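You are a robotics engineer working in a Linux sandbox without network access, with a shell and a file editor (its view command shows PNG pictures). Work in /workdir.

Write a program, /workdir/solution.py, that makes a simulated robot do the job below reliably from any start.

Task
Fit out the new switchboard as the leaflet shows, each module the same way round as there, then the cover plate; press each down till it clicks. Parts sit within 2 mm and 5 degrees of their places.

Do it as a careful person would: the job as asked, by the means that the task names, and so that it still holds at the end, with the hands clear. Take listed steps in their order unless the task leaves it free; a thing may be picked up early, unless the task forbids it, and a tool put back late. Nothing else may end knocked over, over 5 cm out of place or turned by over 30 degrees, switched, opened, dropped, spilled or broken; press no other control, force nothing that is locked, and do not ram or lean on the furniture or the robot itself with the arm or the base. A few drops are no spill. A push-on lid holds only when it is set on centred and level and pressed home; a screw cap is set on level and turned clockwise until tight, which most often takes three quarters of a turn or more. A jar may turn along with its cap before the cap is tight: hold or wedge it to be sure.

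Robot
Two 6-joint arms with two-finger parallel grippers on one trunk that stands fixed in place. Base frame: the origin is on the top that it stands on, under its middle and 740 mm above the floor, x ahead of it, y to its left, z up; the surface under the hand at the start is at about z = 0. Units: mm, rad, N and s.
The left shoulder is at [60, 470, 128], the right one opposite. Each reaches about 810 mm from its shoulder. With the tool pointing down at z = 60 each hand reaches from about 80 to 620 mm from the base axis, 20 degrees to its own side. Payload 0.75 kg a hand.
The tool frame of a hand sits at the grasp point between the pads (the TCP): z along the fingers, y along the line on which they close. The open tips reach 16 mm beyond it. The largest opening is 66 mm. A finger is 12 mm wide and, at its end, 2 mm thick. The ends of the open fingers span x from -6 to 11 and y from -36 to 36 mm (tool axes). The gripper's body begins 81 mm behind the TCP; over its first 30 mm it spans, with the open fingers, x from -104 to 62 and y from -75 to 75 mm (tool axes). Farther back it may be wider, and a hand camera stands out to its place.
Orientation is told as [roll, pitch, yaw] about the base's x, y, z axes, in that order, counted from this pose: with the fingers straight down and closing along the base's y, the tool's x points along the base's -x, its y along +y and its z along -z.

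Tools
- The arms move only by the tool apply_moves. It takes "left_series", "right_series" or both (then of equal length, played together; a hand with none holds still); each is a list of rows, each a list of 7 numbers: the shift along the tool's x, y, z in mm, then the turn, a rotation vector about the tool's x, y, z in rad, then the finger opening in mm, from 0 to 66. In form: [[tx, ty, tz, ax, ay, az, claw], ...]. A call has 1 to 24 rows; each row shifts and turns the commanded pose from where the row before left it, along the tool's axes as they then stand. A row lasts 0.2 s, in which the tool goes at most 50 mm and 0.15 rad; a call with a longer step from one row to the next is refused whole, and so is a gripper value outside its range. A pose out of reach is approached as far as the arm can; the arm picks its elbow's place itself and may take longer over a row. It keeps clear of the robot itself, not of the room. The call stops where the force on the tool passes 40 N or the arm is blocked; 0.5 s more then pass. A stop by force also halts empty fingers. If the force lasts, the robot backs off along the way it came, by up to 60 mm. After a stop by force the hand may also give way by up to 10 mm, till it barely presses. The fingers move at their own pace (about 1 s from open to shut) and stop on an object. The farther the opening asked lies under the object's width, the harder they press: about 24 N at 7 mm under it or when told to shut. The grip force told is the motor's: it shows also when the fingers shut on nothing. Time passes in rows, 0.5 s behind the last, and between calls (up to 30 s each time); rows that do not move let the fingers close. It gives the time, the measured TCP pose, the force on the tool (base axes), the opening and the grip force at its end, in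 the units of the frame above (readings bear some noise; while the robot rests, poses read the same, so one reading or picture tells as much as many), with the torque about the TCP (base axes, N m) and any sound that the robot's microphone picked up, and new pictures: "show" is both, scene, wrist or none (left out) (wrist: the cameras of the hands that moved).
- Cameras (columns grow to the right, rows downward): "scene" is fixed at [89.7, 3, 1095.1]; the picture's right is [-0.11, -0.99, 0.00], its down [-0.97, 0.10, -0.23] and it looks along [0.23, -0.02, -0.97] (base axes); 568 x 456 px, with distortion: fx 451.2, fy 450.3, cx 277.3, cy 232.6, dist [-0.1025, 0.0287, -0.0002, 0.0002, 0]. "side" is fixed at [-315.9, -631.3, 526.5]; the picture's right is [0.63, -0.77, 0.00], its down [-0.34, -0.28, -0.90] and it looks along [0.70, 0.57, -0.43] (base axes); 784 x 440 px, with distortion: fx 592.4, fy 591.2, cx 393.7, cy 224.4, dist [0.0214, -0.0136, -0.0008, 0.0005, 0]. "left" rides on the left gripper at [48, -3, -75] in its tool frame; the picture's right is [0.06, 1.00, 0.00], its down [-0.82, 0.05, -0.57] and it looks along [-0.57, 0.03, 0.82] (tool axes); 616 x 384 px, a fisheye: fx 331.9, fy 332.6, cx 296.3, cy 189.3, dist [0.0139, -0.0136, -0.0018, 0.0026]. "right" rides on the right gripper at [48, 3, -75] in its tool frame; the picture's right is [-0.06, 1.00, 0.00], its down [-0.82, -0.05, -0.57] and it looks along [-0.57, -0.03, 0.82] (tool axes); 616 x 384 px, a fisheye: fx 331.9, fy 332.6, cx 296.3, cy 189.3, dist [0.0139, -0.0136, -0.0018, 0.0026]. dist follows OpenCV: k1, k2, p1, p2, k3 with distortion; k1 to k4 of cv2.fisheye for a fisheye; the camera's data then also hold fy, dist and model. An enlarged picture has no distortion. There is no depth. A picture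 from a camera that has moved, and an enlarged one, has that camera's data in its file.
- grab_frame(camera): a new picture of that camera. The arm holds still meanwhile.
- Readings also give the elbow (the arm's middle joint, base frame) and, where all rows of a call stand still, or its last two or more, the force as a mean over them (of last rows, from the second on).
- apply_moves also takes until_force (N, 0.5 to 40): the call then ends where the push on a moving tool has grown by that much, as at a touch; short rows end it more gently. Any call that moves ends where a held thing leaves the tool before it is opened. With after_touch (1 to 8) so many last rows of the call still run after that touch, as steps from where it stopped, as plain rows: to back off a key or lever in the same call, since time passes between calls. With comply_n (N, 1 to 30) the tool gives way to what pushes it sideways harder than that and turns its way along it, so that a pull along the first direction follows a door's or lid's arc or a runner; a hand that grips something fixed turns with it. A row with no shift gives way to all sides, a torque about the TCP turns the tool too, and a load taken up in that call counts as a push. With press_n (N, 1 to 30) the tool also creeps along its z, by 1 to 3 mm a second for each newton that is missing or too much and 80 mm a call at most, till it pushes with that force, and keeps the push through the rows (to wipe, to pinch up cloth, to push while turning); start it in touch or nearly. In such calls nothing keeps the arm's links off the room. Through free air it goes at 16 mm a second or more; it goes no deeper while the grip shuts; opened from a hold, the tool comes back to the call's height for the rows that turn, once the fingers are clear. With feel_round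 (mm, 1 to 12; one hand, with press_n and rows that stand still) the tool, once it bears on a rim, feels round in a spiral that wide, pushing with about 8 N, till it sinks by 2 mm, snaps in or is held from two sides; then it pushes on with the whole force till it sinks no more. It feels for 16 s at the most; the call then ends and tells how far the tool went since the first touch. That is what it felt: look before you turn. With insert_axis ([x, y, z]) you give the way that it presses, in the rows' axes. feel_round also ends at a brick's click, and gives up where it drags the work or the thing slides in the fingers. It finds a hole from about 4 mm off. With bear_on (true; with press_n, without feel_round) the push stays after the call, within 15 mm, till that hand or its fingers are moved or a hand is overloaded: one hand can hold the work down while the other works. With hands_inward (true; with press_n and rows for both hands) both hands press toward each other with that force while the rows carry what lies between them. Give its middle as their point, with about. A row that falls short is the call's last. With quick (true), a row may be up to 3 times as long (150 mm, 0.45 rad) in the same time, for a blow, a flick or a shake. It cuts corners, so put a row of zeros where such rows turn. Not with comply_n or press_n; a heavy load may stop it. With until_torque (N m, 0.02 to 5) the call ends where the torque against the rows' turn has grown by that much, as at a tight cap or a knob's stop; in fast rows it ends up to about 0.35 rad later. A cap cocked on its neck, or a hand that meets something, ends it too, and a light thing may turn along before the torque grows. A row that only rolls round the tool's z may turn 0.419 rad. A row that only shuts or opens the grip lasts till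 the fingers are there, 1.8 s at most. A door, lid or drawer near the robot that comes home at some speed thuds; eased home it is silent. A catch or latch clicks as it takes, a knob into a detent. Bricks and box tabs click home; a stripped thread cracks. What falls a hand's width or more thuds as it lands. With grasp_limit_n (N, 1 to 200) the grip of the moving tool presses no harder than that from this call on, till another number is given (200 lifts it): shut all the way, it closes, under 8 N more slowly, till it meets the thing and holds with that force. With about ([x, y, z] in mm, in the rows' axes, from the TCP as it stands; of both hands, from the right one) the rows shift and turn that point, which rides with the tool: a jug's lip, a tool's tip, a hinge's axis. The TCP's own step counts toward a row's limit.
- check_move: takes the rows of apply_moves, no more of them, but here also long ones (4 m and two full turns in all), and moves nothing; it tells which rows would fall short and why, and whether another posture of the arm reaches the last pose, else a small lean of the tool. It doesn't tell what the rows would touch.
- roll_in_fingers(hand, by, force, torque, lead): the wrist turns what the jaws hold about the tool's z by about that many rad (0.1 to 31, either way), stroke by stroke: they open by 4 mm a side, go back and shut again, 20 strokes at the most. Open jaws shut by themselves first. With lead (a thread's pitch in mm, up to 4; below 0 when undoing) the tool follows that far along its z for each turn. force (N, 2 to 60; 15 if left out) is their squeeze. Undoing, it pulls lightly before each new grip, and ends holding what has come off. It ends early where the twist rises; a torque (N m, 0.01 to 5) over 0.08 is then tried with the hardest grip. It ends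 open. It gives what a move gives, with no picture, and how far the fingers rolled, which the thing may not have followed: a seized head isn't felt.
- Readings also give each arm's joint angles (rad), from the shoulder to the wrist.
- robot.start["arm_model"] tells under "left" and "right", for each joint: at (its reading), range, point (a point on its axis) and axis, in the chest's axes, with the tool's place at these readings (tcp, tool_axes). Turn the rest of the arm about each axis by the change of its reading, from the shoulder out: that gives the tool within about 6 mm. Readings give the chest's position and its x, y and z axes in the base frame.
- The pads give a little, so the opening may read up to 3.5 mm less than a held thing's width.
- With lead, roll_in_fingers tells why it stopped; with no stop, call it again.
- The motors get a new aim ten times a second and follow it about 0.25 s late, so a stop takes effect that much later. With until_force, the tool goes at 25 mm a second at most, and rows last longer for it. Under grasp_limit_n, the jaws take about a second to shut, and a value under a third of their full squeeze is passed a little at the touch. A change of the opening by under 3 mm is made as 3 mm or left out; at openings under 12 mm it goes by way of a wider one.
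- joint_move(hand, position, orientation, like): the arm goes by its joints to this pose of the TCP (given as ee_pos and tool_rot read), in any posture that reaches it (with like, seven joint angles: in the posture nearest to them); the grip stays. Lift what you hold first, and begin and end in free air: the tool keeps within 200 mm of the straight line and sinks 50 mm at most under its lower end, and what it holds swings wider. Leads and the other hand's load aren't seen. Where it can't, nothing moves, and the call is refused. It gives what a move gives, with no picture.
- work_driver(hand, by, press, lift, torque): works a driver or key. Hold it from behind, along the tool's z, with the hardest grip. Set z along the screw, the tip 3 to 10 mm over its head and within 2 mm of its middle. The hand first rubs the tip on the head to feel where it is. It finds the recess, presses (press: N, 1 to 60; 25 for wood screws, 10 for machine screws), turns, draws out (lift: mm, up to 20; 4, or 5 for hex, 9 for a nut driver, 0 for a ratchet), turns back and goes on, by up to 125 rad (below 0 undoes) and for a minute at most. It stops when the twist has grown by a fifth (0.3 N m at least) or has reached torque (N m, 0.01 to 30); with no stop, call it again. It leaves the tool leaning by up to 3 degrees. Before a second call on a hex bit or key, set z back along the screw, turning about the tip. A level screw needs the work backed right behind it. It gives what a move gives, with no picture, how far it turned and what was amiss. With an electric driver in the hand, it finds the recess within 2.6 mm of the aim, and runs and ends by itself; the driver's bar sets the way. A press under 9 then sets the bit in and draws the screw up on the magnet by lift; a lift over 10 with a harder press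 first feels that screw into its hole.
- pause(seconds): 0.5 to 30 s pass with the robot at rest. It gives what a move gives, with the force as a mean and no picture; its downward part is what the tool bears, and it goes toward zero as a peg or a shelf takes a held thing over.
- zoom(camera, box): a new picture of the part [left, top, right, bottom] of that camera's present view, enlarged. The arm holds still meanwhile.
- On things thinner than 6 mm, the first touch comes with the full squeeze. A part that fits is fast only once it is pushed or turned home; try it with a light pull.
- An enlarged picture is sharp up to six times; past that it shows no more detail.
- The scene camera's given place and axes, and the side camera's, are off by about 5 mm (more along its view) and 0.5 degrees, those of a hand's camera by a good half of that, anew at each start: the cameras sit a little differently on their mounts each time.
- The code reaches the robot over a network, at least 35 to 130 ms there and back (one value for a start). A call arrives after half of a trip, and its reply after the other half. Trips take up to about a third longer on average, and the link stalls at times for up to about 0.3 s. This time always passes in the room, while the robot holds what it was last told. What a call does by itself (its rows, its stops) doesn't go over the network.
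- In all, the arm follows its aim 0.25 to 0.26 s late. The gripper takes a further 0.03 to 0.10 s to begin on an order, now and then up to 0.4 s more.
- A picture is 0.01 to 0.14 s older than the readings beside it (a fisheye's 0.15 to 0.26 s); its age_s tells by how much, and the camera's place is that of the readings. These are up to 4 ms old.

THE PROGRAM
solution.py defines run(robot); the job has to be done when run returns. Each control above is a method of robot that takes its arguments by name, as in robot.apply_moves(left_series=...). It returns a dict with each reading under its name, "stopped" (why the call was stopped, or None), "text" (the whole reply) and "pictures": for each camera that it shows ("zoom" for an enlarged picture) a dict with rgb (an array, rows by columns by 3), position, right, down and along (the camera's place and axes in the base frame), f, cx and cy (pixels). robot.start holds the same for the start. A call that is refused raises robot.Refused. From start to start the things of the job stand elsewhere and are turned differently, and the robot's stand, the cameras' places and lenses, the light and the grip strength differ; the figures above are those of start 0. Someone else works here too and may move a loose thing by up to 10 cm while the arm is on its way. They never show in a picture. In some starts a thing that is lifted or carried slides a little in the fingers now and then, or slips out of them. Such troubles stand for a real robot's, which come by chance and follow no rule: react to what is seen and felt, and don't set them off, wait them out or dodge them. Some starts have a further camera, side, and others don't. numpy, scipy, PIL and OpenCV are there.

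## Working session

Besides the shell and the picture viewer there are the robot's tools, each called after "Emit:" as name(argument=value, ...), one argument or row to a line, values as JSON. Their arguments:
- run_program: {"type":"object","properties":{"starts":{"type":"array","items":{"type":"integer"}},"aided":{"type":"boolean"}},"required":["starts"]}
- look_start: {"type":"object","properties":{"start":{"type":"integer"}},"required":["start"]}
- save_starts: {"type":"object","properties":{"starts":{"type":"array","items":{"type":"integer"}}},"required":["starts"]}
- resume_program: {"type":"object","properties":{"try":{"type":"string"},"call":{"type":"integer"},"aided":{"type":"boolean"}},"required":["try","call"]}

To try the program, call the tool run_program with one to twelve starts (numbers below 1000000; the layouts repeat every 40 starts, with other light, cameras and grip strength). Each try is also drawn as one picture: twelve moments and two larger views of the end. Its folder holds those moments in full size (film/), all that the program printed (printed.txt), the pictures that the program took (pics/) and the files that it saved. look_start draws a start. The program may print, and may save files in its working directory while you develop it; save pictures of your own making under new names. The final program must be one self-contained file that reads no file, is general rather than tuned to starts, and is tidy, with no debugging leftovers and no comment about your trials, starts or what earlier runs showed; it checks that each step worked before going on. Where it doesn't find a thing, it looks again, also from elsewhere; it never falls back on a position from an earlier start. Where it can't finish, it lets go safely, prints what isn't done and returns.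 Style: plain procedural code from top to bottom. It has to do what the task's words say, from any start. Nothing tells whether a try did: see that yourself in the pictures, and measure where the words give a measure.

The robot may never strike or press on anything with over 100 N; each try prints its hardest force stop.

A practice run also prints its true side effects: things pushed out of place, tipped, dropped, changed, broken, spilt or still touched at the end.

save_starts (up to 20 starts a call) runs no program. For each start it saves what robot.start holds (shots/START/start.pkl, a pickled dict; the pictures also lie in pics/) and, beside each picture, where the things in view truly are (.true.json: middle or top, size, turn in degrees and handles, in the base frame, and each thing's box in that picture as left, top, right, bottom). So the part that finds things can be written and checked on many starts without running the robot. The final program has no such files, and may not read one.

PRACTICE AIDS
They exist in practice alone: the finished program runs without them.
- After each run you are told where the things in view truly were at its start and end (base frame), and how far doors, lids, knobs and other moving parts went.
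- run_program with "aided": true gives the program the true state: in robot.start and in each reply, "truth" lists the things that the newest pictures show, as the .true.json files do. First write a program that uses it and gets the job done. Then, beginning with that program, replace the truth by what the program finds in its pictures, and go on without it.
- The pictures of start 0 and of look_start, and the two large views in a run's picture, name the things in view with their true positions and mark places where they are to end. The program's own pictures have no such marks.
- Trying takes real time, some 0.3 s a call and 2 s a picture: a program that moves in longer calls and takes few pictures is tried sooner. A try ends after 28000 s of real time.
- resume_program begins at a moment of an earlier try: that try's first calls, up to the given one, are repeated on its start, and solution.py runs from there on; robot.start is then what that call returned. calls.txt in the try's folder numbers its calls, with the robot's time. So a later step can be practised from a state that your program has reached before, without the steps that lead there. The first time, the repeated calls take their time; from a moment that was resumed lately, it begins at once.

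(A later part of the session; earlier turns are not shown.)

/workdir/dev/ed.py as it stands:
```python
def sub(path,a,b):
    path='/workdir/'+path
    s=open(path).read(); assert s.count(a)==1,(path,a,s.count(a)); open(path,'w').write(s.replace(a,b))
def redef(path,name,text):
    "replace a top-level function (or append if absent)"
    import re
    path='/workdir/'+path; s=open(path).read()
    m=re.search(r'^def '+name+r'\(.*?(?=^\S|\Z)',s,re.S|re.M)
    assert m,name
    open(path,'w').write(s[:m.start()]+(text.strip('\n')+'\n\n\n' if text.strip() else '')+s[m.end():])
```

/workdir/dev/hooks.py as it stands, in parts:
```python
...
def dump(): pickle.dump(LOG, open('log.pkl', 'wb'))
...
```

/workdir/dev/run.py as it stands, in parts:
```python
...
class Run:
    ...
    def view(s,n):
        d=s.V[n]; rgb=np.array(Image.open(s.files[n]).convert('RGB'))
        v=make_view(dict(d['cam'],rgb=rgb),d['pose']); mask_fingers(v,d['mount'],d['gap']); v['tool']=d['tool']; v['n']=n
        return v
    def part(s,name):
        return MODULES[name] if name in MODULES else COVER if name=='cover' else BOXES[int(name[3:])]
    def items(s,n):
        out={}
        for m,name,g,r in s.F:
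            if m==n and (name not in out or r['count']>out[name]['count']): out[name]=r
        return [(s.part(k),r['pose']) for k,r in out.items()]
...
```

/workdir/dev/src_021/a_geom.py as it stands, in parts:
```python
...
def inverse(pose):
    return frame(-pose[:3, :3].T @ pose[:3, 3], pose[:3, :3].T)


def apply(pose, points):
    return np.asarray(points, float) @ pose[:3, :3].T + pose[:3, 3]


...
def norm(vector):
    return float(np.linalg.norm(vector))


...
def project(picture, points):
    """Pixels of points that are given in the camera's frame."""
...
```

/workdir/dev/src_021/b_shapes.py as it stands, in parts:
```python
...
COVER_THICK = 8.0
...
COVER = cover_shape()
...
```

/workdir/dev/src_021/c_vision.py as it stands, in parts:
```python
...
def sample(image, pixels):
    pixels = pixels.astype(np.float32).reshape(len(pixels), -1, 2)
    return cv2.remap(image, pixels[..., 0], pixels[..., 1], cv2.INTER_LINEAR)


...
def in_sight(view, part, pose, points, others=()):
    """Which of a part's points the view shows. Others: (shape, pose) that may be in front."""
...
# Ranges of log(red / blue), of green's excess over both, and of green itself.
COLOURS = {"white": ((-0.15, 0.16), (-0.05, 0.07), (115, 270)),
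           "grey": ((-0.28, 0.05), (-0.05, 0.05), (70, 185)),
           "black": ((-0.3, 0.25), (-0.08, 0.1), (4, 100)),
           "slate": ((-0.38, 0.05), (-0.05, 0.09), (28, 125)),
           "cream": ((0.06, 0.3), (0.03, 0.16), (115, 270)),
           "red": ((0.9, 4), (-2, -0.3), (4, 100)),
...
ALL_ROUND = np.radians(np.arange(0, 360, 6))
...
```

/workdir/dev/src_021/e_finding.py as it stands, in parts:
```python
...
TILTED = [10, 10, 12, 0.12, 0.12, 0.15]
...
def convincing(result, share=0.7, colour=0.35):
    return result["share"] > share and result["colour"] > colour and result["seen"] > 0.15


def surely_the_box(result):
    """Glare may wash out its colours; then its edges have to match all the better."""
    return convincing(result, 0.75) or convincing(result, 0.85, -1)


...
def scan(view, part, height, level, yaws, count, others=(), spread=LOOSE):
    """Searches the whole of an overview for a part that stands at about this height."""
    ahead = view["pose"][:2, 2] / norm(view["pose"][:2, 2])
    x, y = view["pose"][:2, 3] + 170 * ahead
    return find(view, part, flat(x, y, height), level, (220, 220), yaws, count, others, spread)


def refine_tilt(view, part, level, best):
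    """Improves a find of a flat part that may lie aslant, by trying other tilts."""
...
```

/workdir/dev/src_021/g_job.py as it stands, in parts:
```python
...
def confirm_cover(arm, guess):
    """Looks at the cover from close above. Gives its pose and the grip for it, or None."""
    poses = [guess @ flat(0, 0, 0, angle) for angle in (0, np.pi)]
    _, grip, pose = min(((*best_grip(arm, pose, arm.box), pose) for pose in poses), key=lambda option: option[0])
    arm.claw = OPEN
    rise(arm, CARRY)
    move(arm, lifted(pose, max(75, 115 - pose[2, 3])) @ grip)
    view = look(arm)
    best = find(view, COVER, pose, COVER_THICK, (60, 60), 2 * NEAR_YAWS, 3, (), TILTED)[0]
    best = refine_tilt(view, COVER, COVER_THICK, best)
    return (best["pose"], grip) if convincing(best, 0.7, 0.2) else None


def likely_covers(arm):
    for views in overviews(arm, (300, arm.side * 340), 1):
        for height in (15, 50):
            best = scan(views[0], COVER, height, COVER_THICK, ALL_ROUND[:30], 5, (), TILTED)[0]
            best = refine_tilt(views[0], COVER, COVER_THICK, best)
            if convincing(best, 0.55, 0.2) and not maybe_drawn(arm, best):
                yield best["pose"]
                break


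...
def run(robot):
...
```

View /workdir/runs/021_start35/film.png

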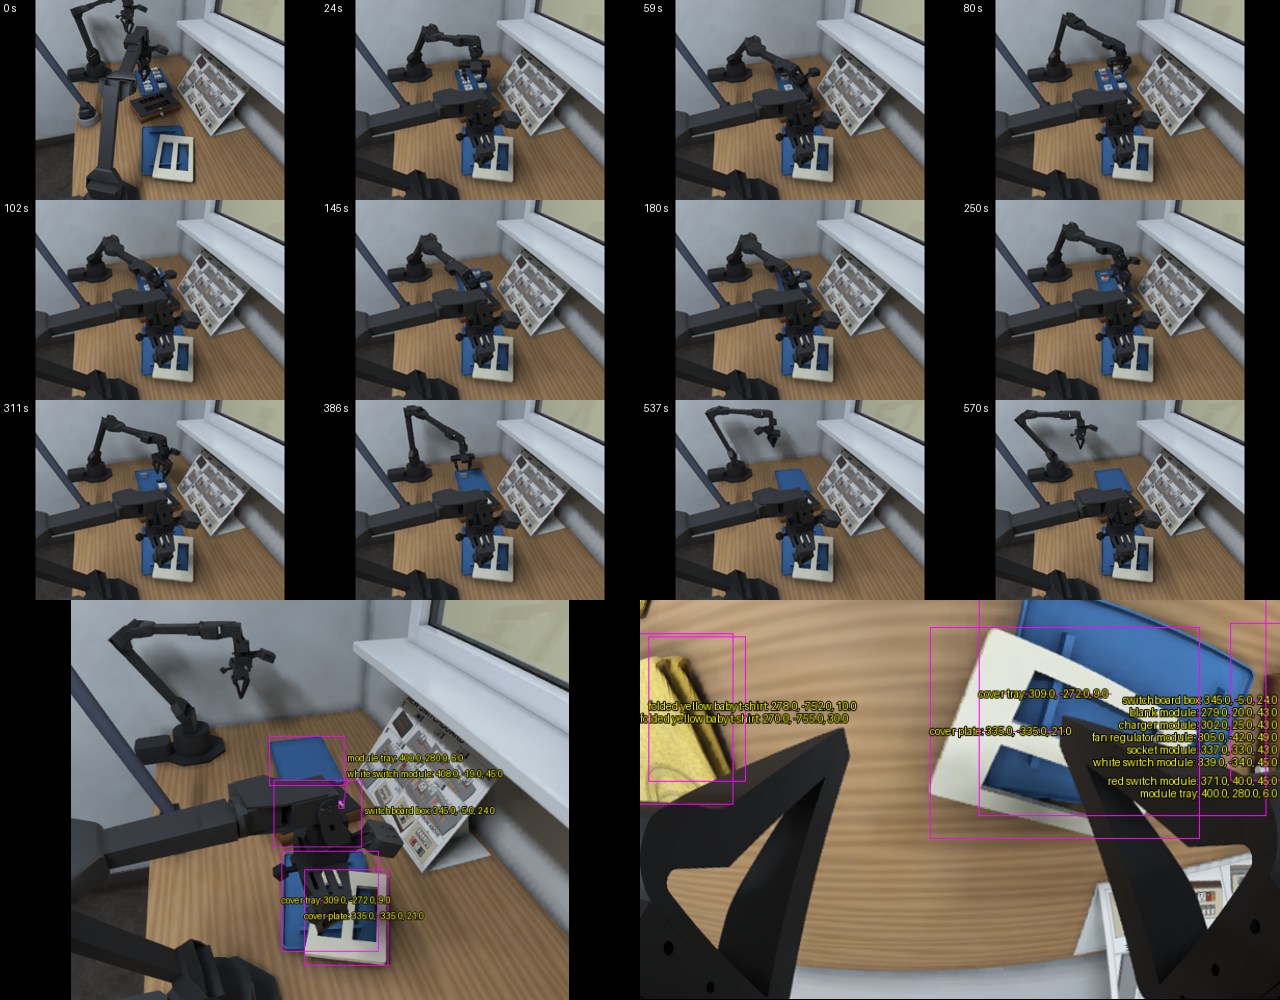

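```bash
cd /workdir && cat > dev/t_col.py <<'EOF'
exec(open('/workdir/dev/run.py').read())
import collections
rows=collections.defaultdict(list)
for d in sorted(glob.glob('/workdir/runs/019_*')+glob.glob('/workdir/runs/02*_*')):
    R=Run(d); seen=set()
    for n,name,g,r in R.F:
        if 'colour' in r and r['share']>0.88 and r['marks']>0.8 and r['count']>80 and (n,name) not in seen:
            seen.add((n,name))
            v=R.view(n); part=R.part(name)
            vis=in_sight(v,part,r['pose'],part['spots']+(0,0,.8))
            px=sample(v['pixels'],project(v,apply(inverse(v['pose'])@r['pose'],part['spots'])))[:,0]+4
            for c in set(part['colours']):
                m=vis&np.array([k==c for k in part['colours']])
                if m.any():
                    p=np.median(px[m],0)
                    rows[c].append((d.split('/')[-1],R.V[n]['name'],n,name,np.log(p[0]/p[2]),np.log(p[1]**2/p[0]/p[2])/2,p[1],r['colour'],norm(v['pose'][:3,3]-r['pose'][:3,3])))
pickle.dump(dict(rows),open('/workdir/dev/cols.pkl','wb'))
for c,L in rows.items():
    a=np.array([x[4:7] for x in L]); print(c,len(L),COLOURS[c]); print('   ',*[np.percentile(a[:,k],[0,2,10,50,90,98,100]).round(2) for k in range(3)])
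for x in rows['cream']: print(x[:4],np.round(x[4:],2))
EOF
python3 -W ignore dev/t_col.py | awk 'NR<=18 || NR%2==0' | cut -c1-200
```

```text
slate 221 ((-0.38, 0.05), (-0.05, 0.09), (28, 125))
    [-0.28 -0.22 -0.19 -0.12 -0.05  0.    0.03] [-0.02 -0.01  0.    0.02  0.04  0.05  0.05] [ 42.31  44.37  52.8   64.05  92.91 112.22 125.19]
yellow 202 ((0.6, 4), (0.25, 2), (65, 270))
    [0.43 0.56 1.04 1.32 1.52 1.59 1.72] [0.19 0.22 0.41 0.54 0.64 0.69 0.71] [ 92.03 113.69 147.26 193.47 238.22 253.8  258.97]
white 521 ((-0.15, 0.16), (-0.05, 0.07), (115, 270))
    [-0.18 -0.12 -0.09 -0.03  0.04  0.08  0.11] [-0.02 -0.01  0.    0.02  0.04  0.05  0.06] [127.11 160.58 182.46 213.28 250.36 258.74 259.  ]
black 435 ((-0.3, 0.25), (-0.08, 0.1), (4, 100))
    [-0.34 -0.28 -0.2  -0.12 -0.02  0.08  0.17] [-0.05 -0.03 -0.01  0.02  0.05  0.07  0.14] [ 23.7   32.74  37.7   53.24  79.76  91.38 107.2 ]
orange 97 ((1.0, 4), (0.05, 2), (55, 200))
    [0.99 1.27 1.55 1.8  2.27 2.48 2.54] [0.19 0.21 0.28 0.4  0.62 0.74 0.77] [ 87.92  93.81 106.55 121.85 143.64 153.74 194.29]
red 79 ((0.9, 4), (-2, -0.3), (4, 100))
    [0.75 0.93 1.06 1.3  1.45 1.52 1.53] [-0.68 -0.66 -0.64 -0.6  -0.51 -0.44 -0.3 ] [ 39.01  39.33  43.26  53.75  68.25  88.04 131.52]
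blue 93 ((-2.5, -0.6), (0.0, 0.7), (75, 200))
    [-1.39 -1.33 -1.3  -1.16 -1.08 -1.04 -0.99] [0.1  0.11 0.12 0.15 0.19 0.2  0.21] [100.05 103.44 112.88 133.89 157.87 164.55 169.55]
grey 74 ((-0.28, 0.05), (-0.05, 0.05), (70, 185))
    [-0.21 -0.19 -0.16 -0.1  -0.02  0.    0.01] [-0.01 -0.01 -0.    0.02  0.03  0.04  0.06] [112.   113.92 123.74 142.37 180.99 211.04 214.18]
cream 70 ((0.06, 0.3), (0.03, 0.16), (115, 270))
    [-0.04 -0.03 -0.03  0.1   0.18  0.22  0.26] [-0.    0.02  0.04  0.05  0.06  0.07  0.07] [164.45 171.79 181.93 208.66 248.13 257.82 258.88]
('019_start1', 'right', 622, 'cover') [  0.07   0.06 194.38   0.92 189.78]
('019_start12', 'right', 488, 'cover') [  0.11   0.06 203.52   0.9  192.12]
('019_start13', 'right', 511, 'cover') [  0.1    0.05 212.48   1.   378.85]
('019_start16', 'right', 607, 'cover') [  0.17   0.05 236.51   1.   200.82]
('019_start17', 'right', 446, 'cover') [  0.06   0.04 247.53   0.83 195.07]
('019_start18', 'right', 459, 'cover') [  0.12   0.04 195.75   1.   197.17]
('019_start21', 'right', 571, 'cover') [  0.15   0.04 191.88   1.   193.34]
('019_start39', 'right', 587, 'cover') [  0.03   0.01 256.28   0.34 213.59]
('019_start5', 'right', 703, 'cover') [  0.05   0.03 257.51   0.31 190.01]
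('020_start10', 'right', 473, 'cover') [  0.04   0.04 247.21   0.75 287.09]
('020_start14', 'right', 387, 'cover') [  0.05   0.05 208.75   0.87 264.62]
('020_start15', 'right', 578, 'cover') [  0.07   0.04 208.57   0.98 284.59]
('020_start18', 'right', 422, 'cover') [  0.11   0.04 208.     1.   262.7 ]
('020_start21', 'right', 424, 'cover') [  0.14   0.04 242.     1.   281.04]
('020_start24', 'right', 416, 'cover') [  0.14   0.04 235.08   0.97 277.18]
('020_start25', 'right', 411, 'cover') [  0.09   0.06 198.15   1.   260.42]
('020_start28', 'right', 460, 'cover') [  0.22   0.06 222.     1.   257.25]
('020_start37', 'right', 399, 'cover') [  0.16   0.04 187.24   0.96 265.88]
('020_start39', 'right', 455, 'cover') [  0.09   0.02 235.77   0.88 403.84]
('020_start4', 'right', 403, 'cover') [  0.13   0.07 221.55   1.   303.85]
('020_start8', 'right', 419, 'cover') [  0.08   0.05 182.72   0.93 313.53]
('021_start23', 'right', 365, 'cover') [  0.1    0.05 222.72   1.   275.12]
('021_start27', 'right', 421, 'cover') [  0.14   0.05 204.41   1.   285.5 ]
('021_start31', 'right', 492, 'cover') [  0.13   0.06 189.92   1.   193.3 ]
('021_start32', 'right', 408, 'cover') [  0.13   0.05 224.28   1.   201.54]
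('021_start34', 'right', 378, 'cover') [  0.08   0.05 202.44   1.   332.12]
('021_start35', 'right', 392, 'cover') [ -0.03   0.05 194.56   0.18 310.21]
('021_start35', 'right', 398, 'cover') [ -0.03   0.05 206.81   0.   197.14]
('021_start35', 'right', 405, 'cover') [ -0.03   0.04 180.79   0.23 331.52]
('021_start35', 'right', 418, 'cover') [ -0.03   0.05 209.41   0.21 287.  ]
('021_start36', 'right', 522, 'cover') [  0.18   0.03 177.25   1.   192.48]
('021_start38', 'right', 396, 'cover') [  0.08   0.04 257.     0.6  191.33]
('021_start45', 'right', 547, 'cover') [  0.04   0.06 168.53   0.79 194.15]
('021_start52', 'right', 413, 'cover') [  0.21   0.04 227.7    0.94 190.69]
('021_start53', 'right', 390, 'cover') [  0.21   0.05 182.01   1.   188.49]
```

```bash
cd /workdir && grep -n "held thing" -B8 -A6 runs/021_start27/replies.txt | cut -c1-250; awk -F'[# ]' '$2>=175 && $2<=215' runs/021_start27/trace.txt | grep -v "   fit" | cut -c1-220
```

```text
185-#185 t=None w=0.0+1.7 grab_frame left
186-#186 t=196.1 w=0.0+1.6 apply_moves left rows=5 claw=60 p=[355.7, 148.9, 36.5] rot=[-0.033, -0.143, -1.604] F=[2.1, -1.0, 3.8] gap=60.1 grip=0.1 q=[0.768, 0.367, 0.0, 1.737, 0.155, 0.972, -0.922]
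187-#187 t=197.1 w=0.0+1.3 pause 
188-#188 t=None w=0.0+2.1 grab_frame left
189-#189 t=197.9 w=0.0+0.9 apply_moves left rows=1 claw=60 p=[354.0, 149.9, 32.7] rot=[-0.047, -0.138, -1.611] F=[-2.4, 1.3, 1.6] gap=60.1 grip=0.1 q=[0.766, 0.375, 0.0, 1.737, 0.162, 0.977, -0.935]
190-#190 t=199.0 w=0.0+1.9 pause 
191-#191 t=None w=0.0+1.7 grab_frame left
192-#192 t=200.7 w=0.0+2.1 apply_moves left rows=1 claw=0 p=[354.2, 150.1, 32.4] rot=[-0.047, -0.14, -1.608] F=[2.0, -0.4, 6.2] gap=43.1 grip=21.1 q=[0.766, 0.377, 0.0, 1.738, 0.162, 0.976, -0.934]
193:#193 t=202.8 w=0.0+2.3 apply_moves left rows=4 claw=0 p=[352.8, 150.7, 124.1] rot=[-0.059, -0.133, -1.616] F=[-0.6, 0.2, 0.1] gap=0.0 grip=16.7 q=[0.764, 0.262, 0.0, 1.581, 0.145, 1.26, -0.899] | stopped in row 4 (left hand): the held thing left 
194-#194 t=204.1 w=0.0+1.1 apply_moves left rows=1 claw=60 p=[355.2, 159.6, 118.0] rot=[-0.04, -0.141, -1.613] F=[7.5, -6.7, -0.8] gap=60.1 grip=0.2 q=[0.749, 0.241, 0.0, 1.634, 0.141, 1.211, -0.915]
195-#195 t=205.1 w=0.0+0.8 pause 
196-#196 t=None w=0.0+1.4 grab_frame left
197-#197 t=207.4 w=0.1+1.7 apply_moves left rows=8 claw=60 p=[373.1, 174.5, 65.1] rot=[-0.012, -0.167, -2.218] F=[-1.0, 1.8, 3.1] gap=60.1 grip=0.0 q=[0.679, 0.351, 0.0, 1.658, 0.183, 1.145, -1.616]
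198-#198 t=208.5 w=0.0+0.7 pause 
199-#199 t=None w=0.0+2.3 grab_frame left
#178 press_on left True F=0.4
#178 seat_module left 0.0 F=0.4
#178 fit_module STEP 3 left True
#178    find in 23 fan 0.83/m1.00/c1.00/183 [364.7 154.3  20.2   0.7  -0.2 -89.5] | 0.77/m0.00/c1.00/148 [452.5 154.3  18.9  -0.9   0.   90.3]
#178    find in 26 fan 0.60/m0.02/c0.49/124 [ 526.5  175.8   21.4   -0.5   -2.5 -106.2] | 0.52/m0.05/c0.34/106 [ 524.2  168.2   21.4   -0.7   -1.4 -108.7]
#178 plan direct 0.2 None
#182    find in 182 fan 0.99/m1.00/c1.00/176 [362.5 153.5  21.6  -0.1  -0.1 -89.6] | 0.38/m0.61/c0.99/65 [ 363.   145.2   15.7    1.3    0.2 -179.3]
#182 confirm_module left [362.5 153.5  21.6  -0.1  -0.1 -89.6] F=1.7
#182 plan direct 0.2 None
#192 grasp left fan True gap 43.1 lean -7 held [-0.5 -0.1 -7.1 -0.5 -7.2 -0.3]
#193 plan direct 0.2 None
#196    find in 196 fan 0.95/m0.64/c1.00/76 [ 383.4  178.5   21.4    0.2    0.3 -124.3] | 0.24/m0.43/c0.50/48 [433.2 161.6  19.   -0.3  -0.1 169.3]
#196 confirm_module left [ 383.4  178.5   21.4    0.2    0.3 -124.3] F=-1.1
#196 plan direct 0.2 None
#203 grasp left fan True gap 43.1 lean -7 held [ 0.9  0.  -4.1  0.5 -7.6 -0.2]
#205 hold_over 50.0 -> [-0.4  0.5 55.2  0.  -0.5 -0.1] F=-3.4
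#207 observe True held [ 0.8 -0.  -4.4  0.3 -7.7  0.1] at [46.6 33.9 55.5  0.4 -0.5 -0.2]
#208 hold_over 29.0 -> [ 1.6 -1.3 31.3  0.  -0.4 -0. ] F=1.4
#210 observe True held [ 0.8 -0.  -4.4  0.3 -7.7  0.1] at [48.8 31.8 31.1  0.  -0.3 -0. ]
#210 line_up left True F=1.6
#211 hold_over 25.1 -> [ 0.4  0.3 23.4  0.   0.2  0.2] F=-0.5
#212 hold_over 18.0 -> [ 0.3  0.6 18.1 -0.1  0.1  0.1] F=1.4
#213 hold_over 14.6 -> [-0.3 -0.1 13.1 -0.2  0.   0.1] F=1.3
#213 feed_in True
#214 hold_over 3.6 -> [-0.3 -0.2  6.6 -0.3 -0.3 -0.1] F=3.7
```

```bash
cd /workdir && python3 - <<'EOF'
import pickle,numpy as np,collections
rows=pickle.load(open('dev/cols.pkl','rb'))
for c,L in rows.items():
    low=sorted(L,key=lambda x:x[7])[:9]
    print(c)
    for x in low: print('    ',x[:4],np.round(x[4:],2))
EOF
```

```text
slate
     ('019_start21', 'left', 20, 'box0') [-2.000e-01  2.000e-02  9.508e+01  0.000e+00  2.231e+02]
     ('020_start21', 'left', 20, 'box0') [-1.9000e-01  1.0000e-02  9.8540e+01  0.0000e+00  2.1768e+02]
     ('021_start32', 'left', 20, 'box0') [-1.5000e-01  1.0000e-02  1.0026e+02  0.0000e+00  2.0419e+02]
     ('021_start52', 'left', 20, 'box0') [-1.5000e-01  1.0000e-02  9.9020e+01  0.0000e+00  2.1453e+02]
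     ('021_start31', 'left', 20, 'box0') [-1.0000e-01  2.0000e-02  8.3650e+01  2.3000e-01  2.0826e+02]
     ('020_start15', 'left', 20, 'box0') [-1.2000e-01  2.0000e-02  8.5690e+01  3.0000e-01  2.0013e+02]
     ('019_start16', 'left', 20, 'box0') [-1.5000e-01  2.0000e-02  1.2519e+02  3.1000e-01  2.1176e+02]
     ('019_start39', 'left', 20, 'box0') [-1.7000e-01  4.0000e-02  1.1331e+02  4.6000e-01  2.2054e+02]
     ('020_start39', 'left', 20, 'box0') [-1.8000e-01  4.0000e-02  1.1222e+02  4.6000e-01  2.2017e+02]
yellow
     ('019_start21', 'left', 20, 'box0') [4.8000e-01 2.1000e-01 2.5121e+02 0.0000e+00 2.2310e+02]
     ('020_start21', 'left', 20, 'box0') [4.7000e-01 2.1000e-01 2.4854e+02 0.0000e+00 2.1768e+02]
     ('021_start32', 'left', 20, 'box0') [4.4000e-01 1.9000e-01 2.5123e+02 0.0000e+00 2.0419e+02]
     ('021_start52', 'left', 20, 'box0') [4.3000e-01 2.2000e-01 2.5897e+02 0.0000e+00 2.1453e+02]
     ('021_start31', 'left', 20, 'box0') [5.6000e-01 2.0000e-01 2.2185e+02 2.3000e-01 2.0826e+02]
     ('020_start15', 'left', 20, 'box0') [5.6000e-01 2.2000e-01 2.3498e+02 3.0000e-01 2.0013e+02]
     ('019_start16', 'left', 20, 'box0') [  1.05   0.51 253.85   0.31 211.76]
     ('019_start39', 'left', 20, 'box0') [  1.13   0.51 244.96   0.46 220.54]
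     ('020_start39', 'left', 20, 'box0') [  1.14   0.52 246.16   0.46 220.17]
white
     ('019_start5', 'right', 423, 'red') [  0.     0.   259.     0.   147.21]
     ('019_start9', 'left', 23, 'socket') [-4.0000e-02  5.0000e-02  2.2848e+02  6.0000e-02  3.7724e+02]
     ('019_start5', 'right', 351, 'pilot') [-0.0000e+00  0.0000e+00  2.5872e+02  1.5000e-01  1.5680e+02]
     ('021_start33', 'right', 326, 'red') [-0.000e+00  1.000e-02  2.538e+02  1.500e-01  1.581e+02]
     ('021_start33', 'right', 257, 'pilot') [ -0.     0.   241.71   0.33 159.74]
     ('019_start13', 'left', 23, 'socket') [-2.0000e-02  3.0000e-02  2.0851e+02  5.8000e-01  3.7600e+02]
     ('021_start45', 'left', 23, 'socket') [-4.0000e-02  3.0000e-02  2.1151e+02  7.1000e-01  3.5980e+02]
     ('019_start16', 'left', 29, 'white') [ -0.    -0.   258.03   0.74 176.6 ]
     ('020_start39', 'left', 127, 'white') [ -0.    -0.   258.23   0.74 196.24]
black
     ('019_start9', 'left', 23, 'socket') [-1.2000e-01  1.4000e-01  5.8450e+01  6.0000e-02  3.7724e+02]
     ('020_start24', 'left', 23, 'charger') [-3.1000e-01  0.0000e+00  3.3900e+01  9.0000e-02  3.7734e+02]
     ('019_start1', 'left', 26, 'charger') [-3.10e-01 -1.00e-02  4.72e+01  2.20e-01  3.85e+02]
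     ('021_start38', 'left', 23, 'charger') [-3.4000e-01  0.0000e+00  3.7870e+01  2.5000e-01  3.6645e+02]
     ('021_start35', 'left', 26, 'charger') [-3.200e-01 -5.000e-02  3.888e+01  2.900e-01  4.018e+02]
     ('021_start35', 'left', 23, 'charger') [-3.1000e-01 -3.0000e-02  4.2190e+01  3.0000e-01  3.8175e+02]
     ('020_start24', 'left', 26, 'charger') [-3.0000e-01 -4.0000e-02  3.2060e+01  3.3000e-01  3.7633e+02]
     ('019_start13', 'left', 23, 'charger') [-2.3000e-01  1.0000e-02  3.8630e+01  3.3000e-01  3.7079e+02]
     ('019_start17', 'left', 23, 'charger') [-1.5000e-01  1.0000e-02  2.9850e+01  3.3000e-01  3.7658e+02]
orange
     ('019_start5', 'right', 351, 'pilot') [9.9000e-01 2.1000e-01 1.9429e+02 1.5000e-01 1.5680e+02]
     ('021_start33', 'right', 257, 'pilot') [  1.53   0.29 149.03   0.33 159.74]
     ('020_start15', 'left', 334, 'pilot') [  1.28   0.21 135.17   0.81 148.63]
     ('021_start34', 'left', 23, 'pilot') [1.5900e+00 3.0000e-01 1.1581e+02 8.3000e-01 3.9788e+02]
     ('020_start15', 'left', 271, 'pilot') [  1.26   0.19 130.44   0.88 150.28]
     ('021_start38', 'left', 26, 'pilot') [1.6500e+00 3.1000e-01 1.2080e+02 8.9000e-01 3.5294e+02]
     ('020_start15', 'left', 320, 'pilot') [  1.27   0.2  134.21   0.92 150.47]
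     ('019_start5', 'left', 26, 'pilot') [1.7200e+00 3.5000e-01 1.0053e+02 9.6000e-01 3.7242e+02]
     ('020_start15', 'left', 293, 'pilot') [  1.37   0.22 133.26   0.97 149.04]
red
     ('019_start5', 'right', 423, 'red') [  0.75  -0.3  131.52   0.   147.21]
     ('021_start33', 'right', 326, 'red') [ 8.400e-01 -4.200e-01  9.788e+01  1.500e-01  1.581e+02]
     ('019_start1', 'left', 410, 'red') [  1.11  -0.54  80.31   1.   188.52]
     ('019_start12', 'left', 283, 'red') [  1.29  -0.57  53.75   1.   283.71]
     ('019_start12', 'left', 329, 'red') [  1.47  -0.65  45.39   1.   187.86]
     ('019_start16', 'left', 23, 'red') [  1.3   -0.57  60.61   1.   315.96]
     ('019_start16', 'left', 440, 'red') [  1.28  -0.57  64.24   1.   181.12]
     ('019_start17', 'left', 23, 'red') [  1.37  -0.63  39.24   1.   317.59]
     ('019_start17', 'left', 280, 'red') [  1.12  -0.53  66.16   1.   185.24]
blue
     ('020_start24', 'left', 23, 'charger') [-1.1500e+00  1.1000e-01  1.0793e+02  9.0000e-02  3.7734e+02]
     ('019_start1', 'left', 26, 'charger') [-1.1100e+00  1.4000e-01  1.6259e+02  2.2000e-01  3.8500e+02]
     ('021_start38', 'left', 23, 'charger') [-1.1800e+00  1.0000e-01  1.2428e+02  2.5000e-01  3.6645e+02]
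     ('021_start35', 'left', 26, 'charger') [-1.1500e+00  1.1000e-01  1.3667e+02  2.9000e-01  4.0180e+02]
     ('021_start35', 'left', 23, 'charger') [-1.2100e+00  1.4000e-01  1.5037e+02  3.0000e-01  3.8175e+02]
     ('020_start24', 'left', 26, 'charger') [-1.2300e+00  1.3000e-01  1.1224e+02  3.3000e-01  3.7633e+02]
     ('019_start13', 'left', 23, 'charger') [-1.1100e+00  1.4000e-01  1.2534e+02  3.3000e-01  3.7079e+02]
     ('019_start17', 'left', 23, 'charger') [-1.1300e+00  1.5000e-01  1.1636e+02  3.3000e-01  3.7658e+02]
     ('019_start21', 'left', 23, 'charger') [-1.1000e+00  1.5000e-01  1.5519e+02  3.3000e-01  3.8279e+02]
grey
     ('021_start52', 'left', 167, 'blank') [-2.0000e-02  3.0000e-02  2.1418e+02  2.6000e-01  2.6838e+02]
     ('021_start38', 'left', 23, 'blank') [-9.0000e-02 -1.0000e-02  2.1098e+02  5.2000e-01  3.6410e+02]
     ('019_start13', 'left', 23, 'blank') [-1.0000e-02  3.0000e-02  2.1109e+02  5.3000e-01  3.0976e+02]
     ('019_start39', 'left', 532, 'blank') [-1.2000e-01  4.0000e-02  1.9158e+02  8.5000e-01  1.8265e+02]
     ('019_start9', 'left', 23, 'blank') [-9.0000e-02  6.0000e-02  1.1200e+02  9.1000e-01  3.2682e+02]
     ('021_start34', 'left', 23, 'blank') [-8.0000e-02  2.0000e-02  1.8136e+02  9.2000e-01  4.1245e+02]
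     ('019_start9', 'left', 26, 'blank') [-1.1000e-01  5.0000e-02  1.6894e+02  9.3000e-01  3.0920e+02]
     ('021_start33', 'left', 23, 'blank') [-2.0000e-02  3.0000e-02  1.7850e+02  9.7000e-01  3.9904e+02]
     ('020_start10', 'right', 431, 'blank') [-1.4000e-01  1.0000e-02  1.8316e+02  9.8000e-01  1.5566e+02]
cream
     ('021_start35', 'right', 408, 'cover') [-3.0000e-02  5.0000e-02  1.9664e+02  0.0000e+00  1.9316e+02]
     ('021_start35', 'right', 398, 'cover') [-3.0000e-02  5.0000e-02  2.0681e+02  0.0000e+00  1.9714e+02]
     ('021_start35', 'right', 422, 'cover') [-4.0000e-02  4.0000e-02  1.8545e+02  3.0000e-02  1.9568e+02]
     ('021_start35', 'right', 402, 'cover') [-3.0000e-02  5.0000e-02  2.1789e+02  8.0000e-02  2.5462e+02]
     ('021_start35', 'right', 392, 'cover') [-3.0000e-02  5.0000e-02  1.9456e+02  1.8000e-01  3.1021e+02]
     ('021_start35', 'right', 418, 'cover') [-3.0000e-02  5.0000e-02  2.0941e+02  2.1000e-01  2.8700e+02]
     ('021_start35', 'right', 395, 'cover') [-3.0000e-02  4.0000e-02  1.8127e+02  2.3000e-01  3.2660e+02]
     ('021_start35', 'right', 405, 'cover') [-3.0000e-02  4.0000e-02  1.8079e+02  2.3000e-01  3.3152e+02]
     ('019_start39', 'right', 583, 'cover') [-0.0000e+00 -0.0000e+00  2.5800e+02  2.8000e-01  4.0142e+02]
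```

```bash
cd /workdir && python3 - <<'EOF'
exec(open('dev/ed.py').read())
sub('src/c_vision.py','"white": ((-0.15, 0.16)','"white": ((-0.22, 0.18)')
sub('src/c_vision.py','"grey": ((-0.28, 0.05), (-0.05, 0.05), (70, 185))','"grey": ((-0.3, 0.08), (-0.05, 0.06), (70, 215))')
sub('src/c_vision.py','"black": ((-0.3, 0.25)','"black": ((-0.4, 0.25)')
sub('src/c_vision.py','"cream": ((0.06, 0.3), (0.03, 0.16)','"cream": ((-0.04, 0.32), (0.02, 0.16)')
redef('src/e_finding.py','surely_the_box','''def sure(result, share=0.75, colour=0.35):
    """Glare or tinted light may spoil a large part's colours; then its edges have to match all the better."""
    return convincing(result, share, colour) or convincing(result, 0.85, -1)
''')
s=open('src/e_finding.py').read().replace('surely_the_box(','sure('); open('src/e_finding.py','w').write(s)
sub('src/g_job.py','if convincing(best, 0.7, 0.2) else None','if sure(best, 0.7, 0.2) else None')
sub('src/g_job.py','if convincing(best, 0.55, 0.2) and not','if sure(best, 0.55, 0.2) and not')
EOF
./build.sh dev/hooks.py dev/trace.py
cat > dev/t_cov.py <<'EOF'
exec(open('/workdir/dev/run.py').read())
from multiprocessing import Pool
def job(d):
    R=Run(d); out=[]
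    ns=sorted({n for n,name,g,r in R.F if name=='cover' and 'colour' in r})[:2]
    for n in ns[:1]:
        v=R.view(n)
        for h in (15,50):
            b=scan(v,COVER,h,COVER_THICK,ALL_ROUND[:30],5,(),TILTED)[0]; b=refine_tilt(v,COVER,COVER_THICK,b)
            out.append('%d h%d %.2f/%.2f %s'%(n,h,b['share'],b['colour'],b['pose'][:3,3].round()))
            if sure(b,.55,.2): break
    return d.split('/')[-1]+' '+' | '.join(out)
cv2.setNumThreads(1)
with Pool(4) as p: print('\n'.join(p.map(job,sorted(glob.glob('/workdir/runs/02*_*')))))
EOF
nproc; time python3 -W ignore dev/t_cov.py
```

```text
2
020_start10 473 h15 0.99/1.00 [ 288. -340.   15.]
020_start14 387 h15 0.92/1.00 [ 251. -386.   19.]
020_start15 578 h15 1.00/1.00 [ 294. -344.   16.]
020_start18 422 h15 1.00/1.00 [ 213. -303.   15.]
020_start21 424 h15 1.00/1.00 [ 288. -329.   17.]
020_start24 416 h15 1.00/1.00 [ 268. -360.   16.]
020_start25 411 h15 1.00/1.00 [ 182. -251.   18.]
020_start28 460 h15 0.96/1.00 [ 175. -267.   16.]
020_start37 399 h15 0.99/0.96 [ 255. -295.   18.]
020_start39 449 h15 0.57/0.87 [ 460. -149.   25.]
020_start4 403 h15 0.90/1.00 [ 317. -436.   19.]
020_start8 419 h15 1.00/1.00 [ 331. -424.   18.]
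021_start23 365 h15 1.00/1.00 [ 246. -276.   15.]
021_start27 421 h15 1.00/1.00 [ 238. -247.   11.]
021_start31 479 h15 0.41/0.00 [ 313. -258.   11.] | 479 h50 0.24/0.00 [ 295. -290.   53.]
021_start32 405 h15 0.99/1.00 [ 300. -395.   17.]
021_start33 579 h15 1.00/1.00 [ 358. -390.   17.]
021_start34 378 h15 1.00/1.00 [ 363. -380.   18.]
021_start35 392 h15 1.00/1.00 [ 336. -334.   17.]
021_start36 513 h15 0.98/1.00 [ 382. -384.   18.] | 513 h50 0.78/0.00 [ 297. -331.   58.]
021_start38 392 h15 0.99/1.00 [ 286. -227.   15.]
021_start45 544 h15 1.00/1.00 [ 284. -356.   16.]
021_start52 410 h15 0.98/1.00 [ 257. -341.   16.]
021_start53 387 h15 0.64/1.00 [ 436. -391.   19.]
real	0m2.780s
user	0m4.971s
sys	0m0.129s
```

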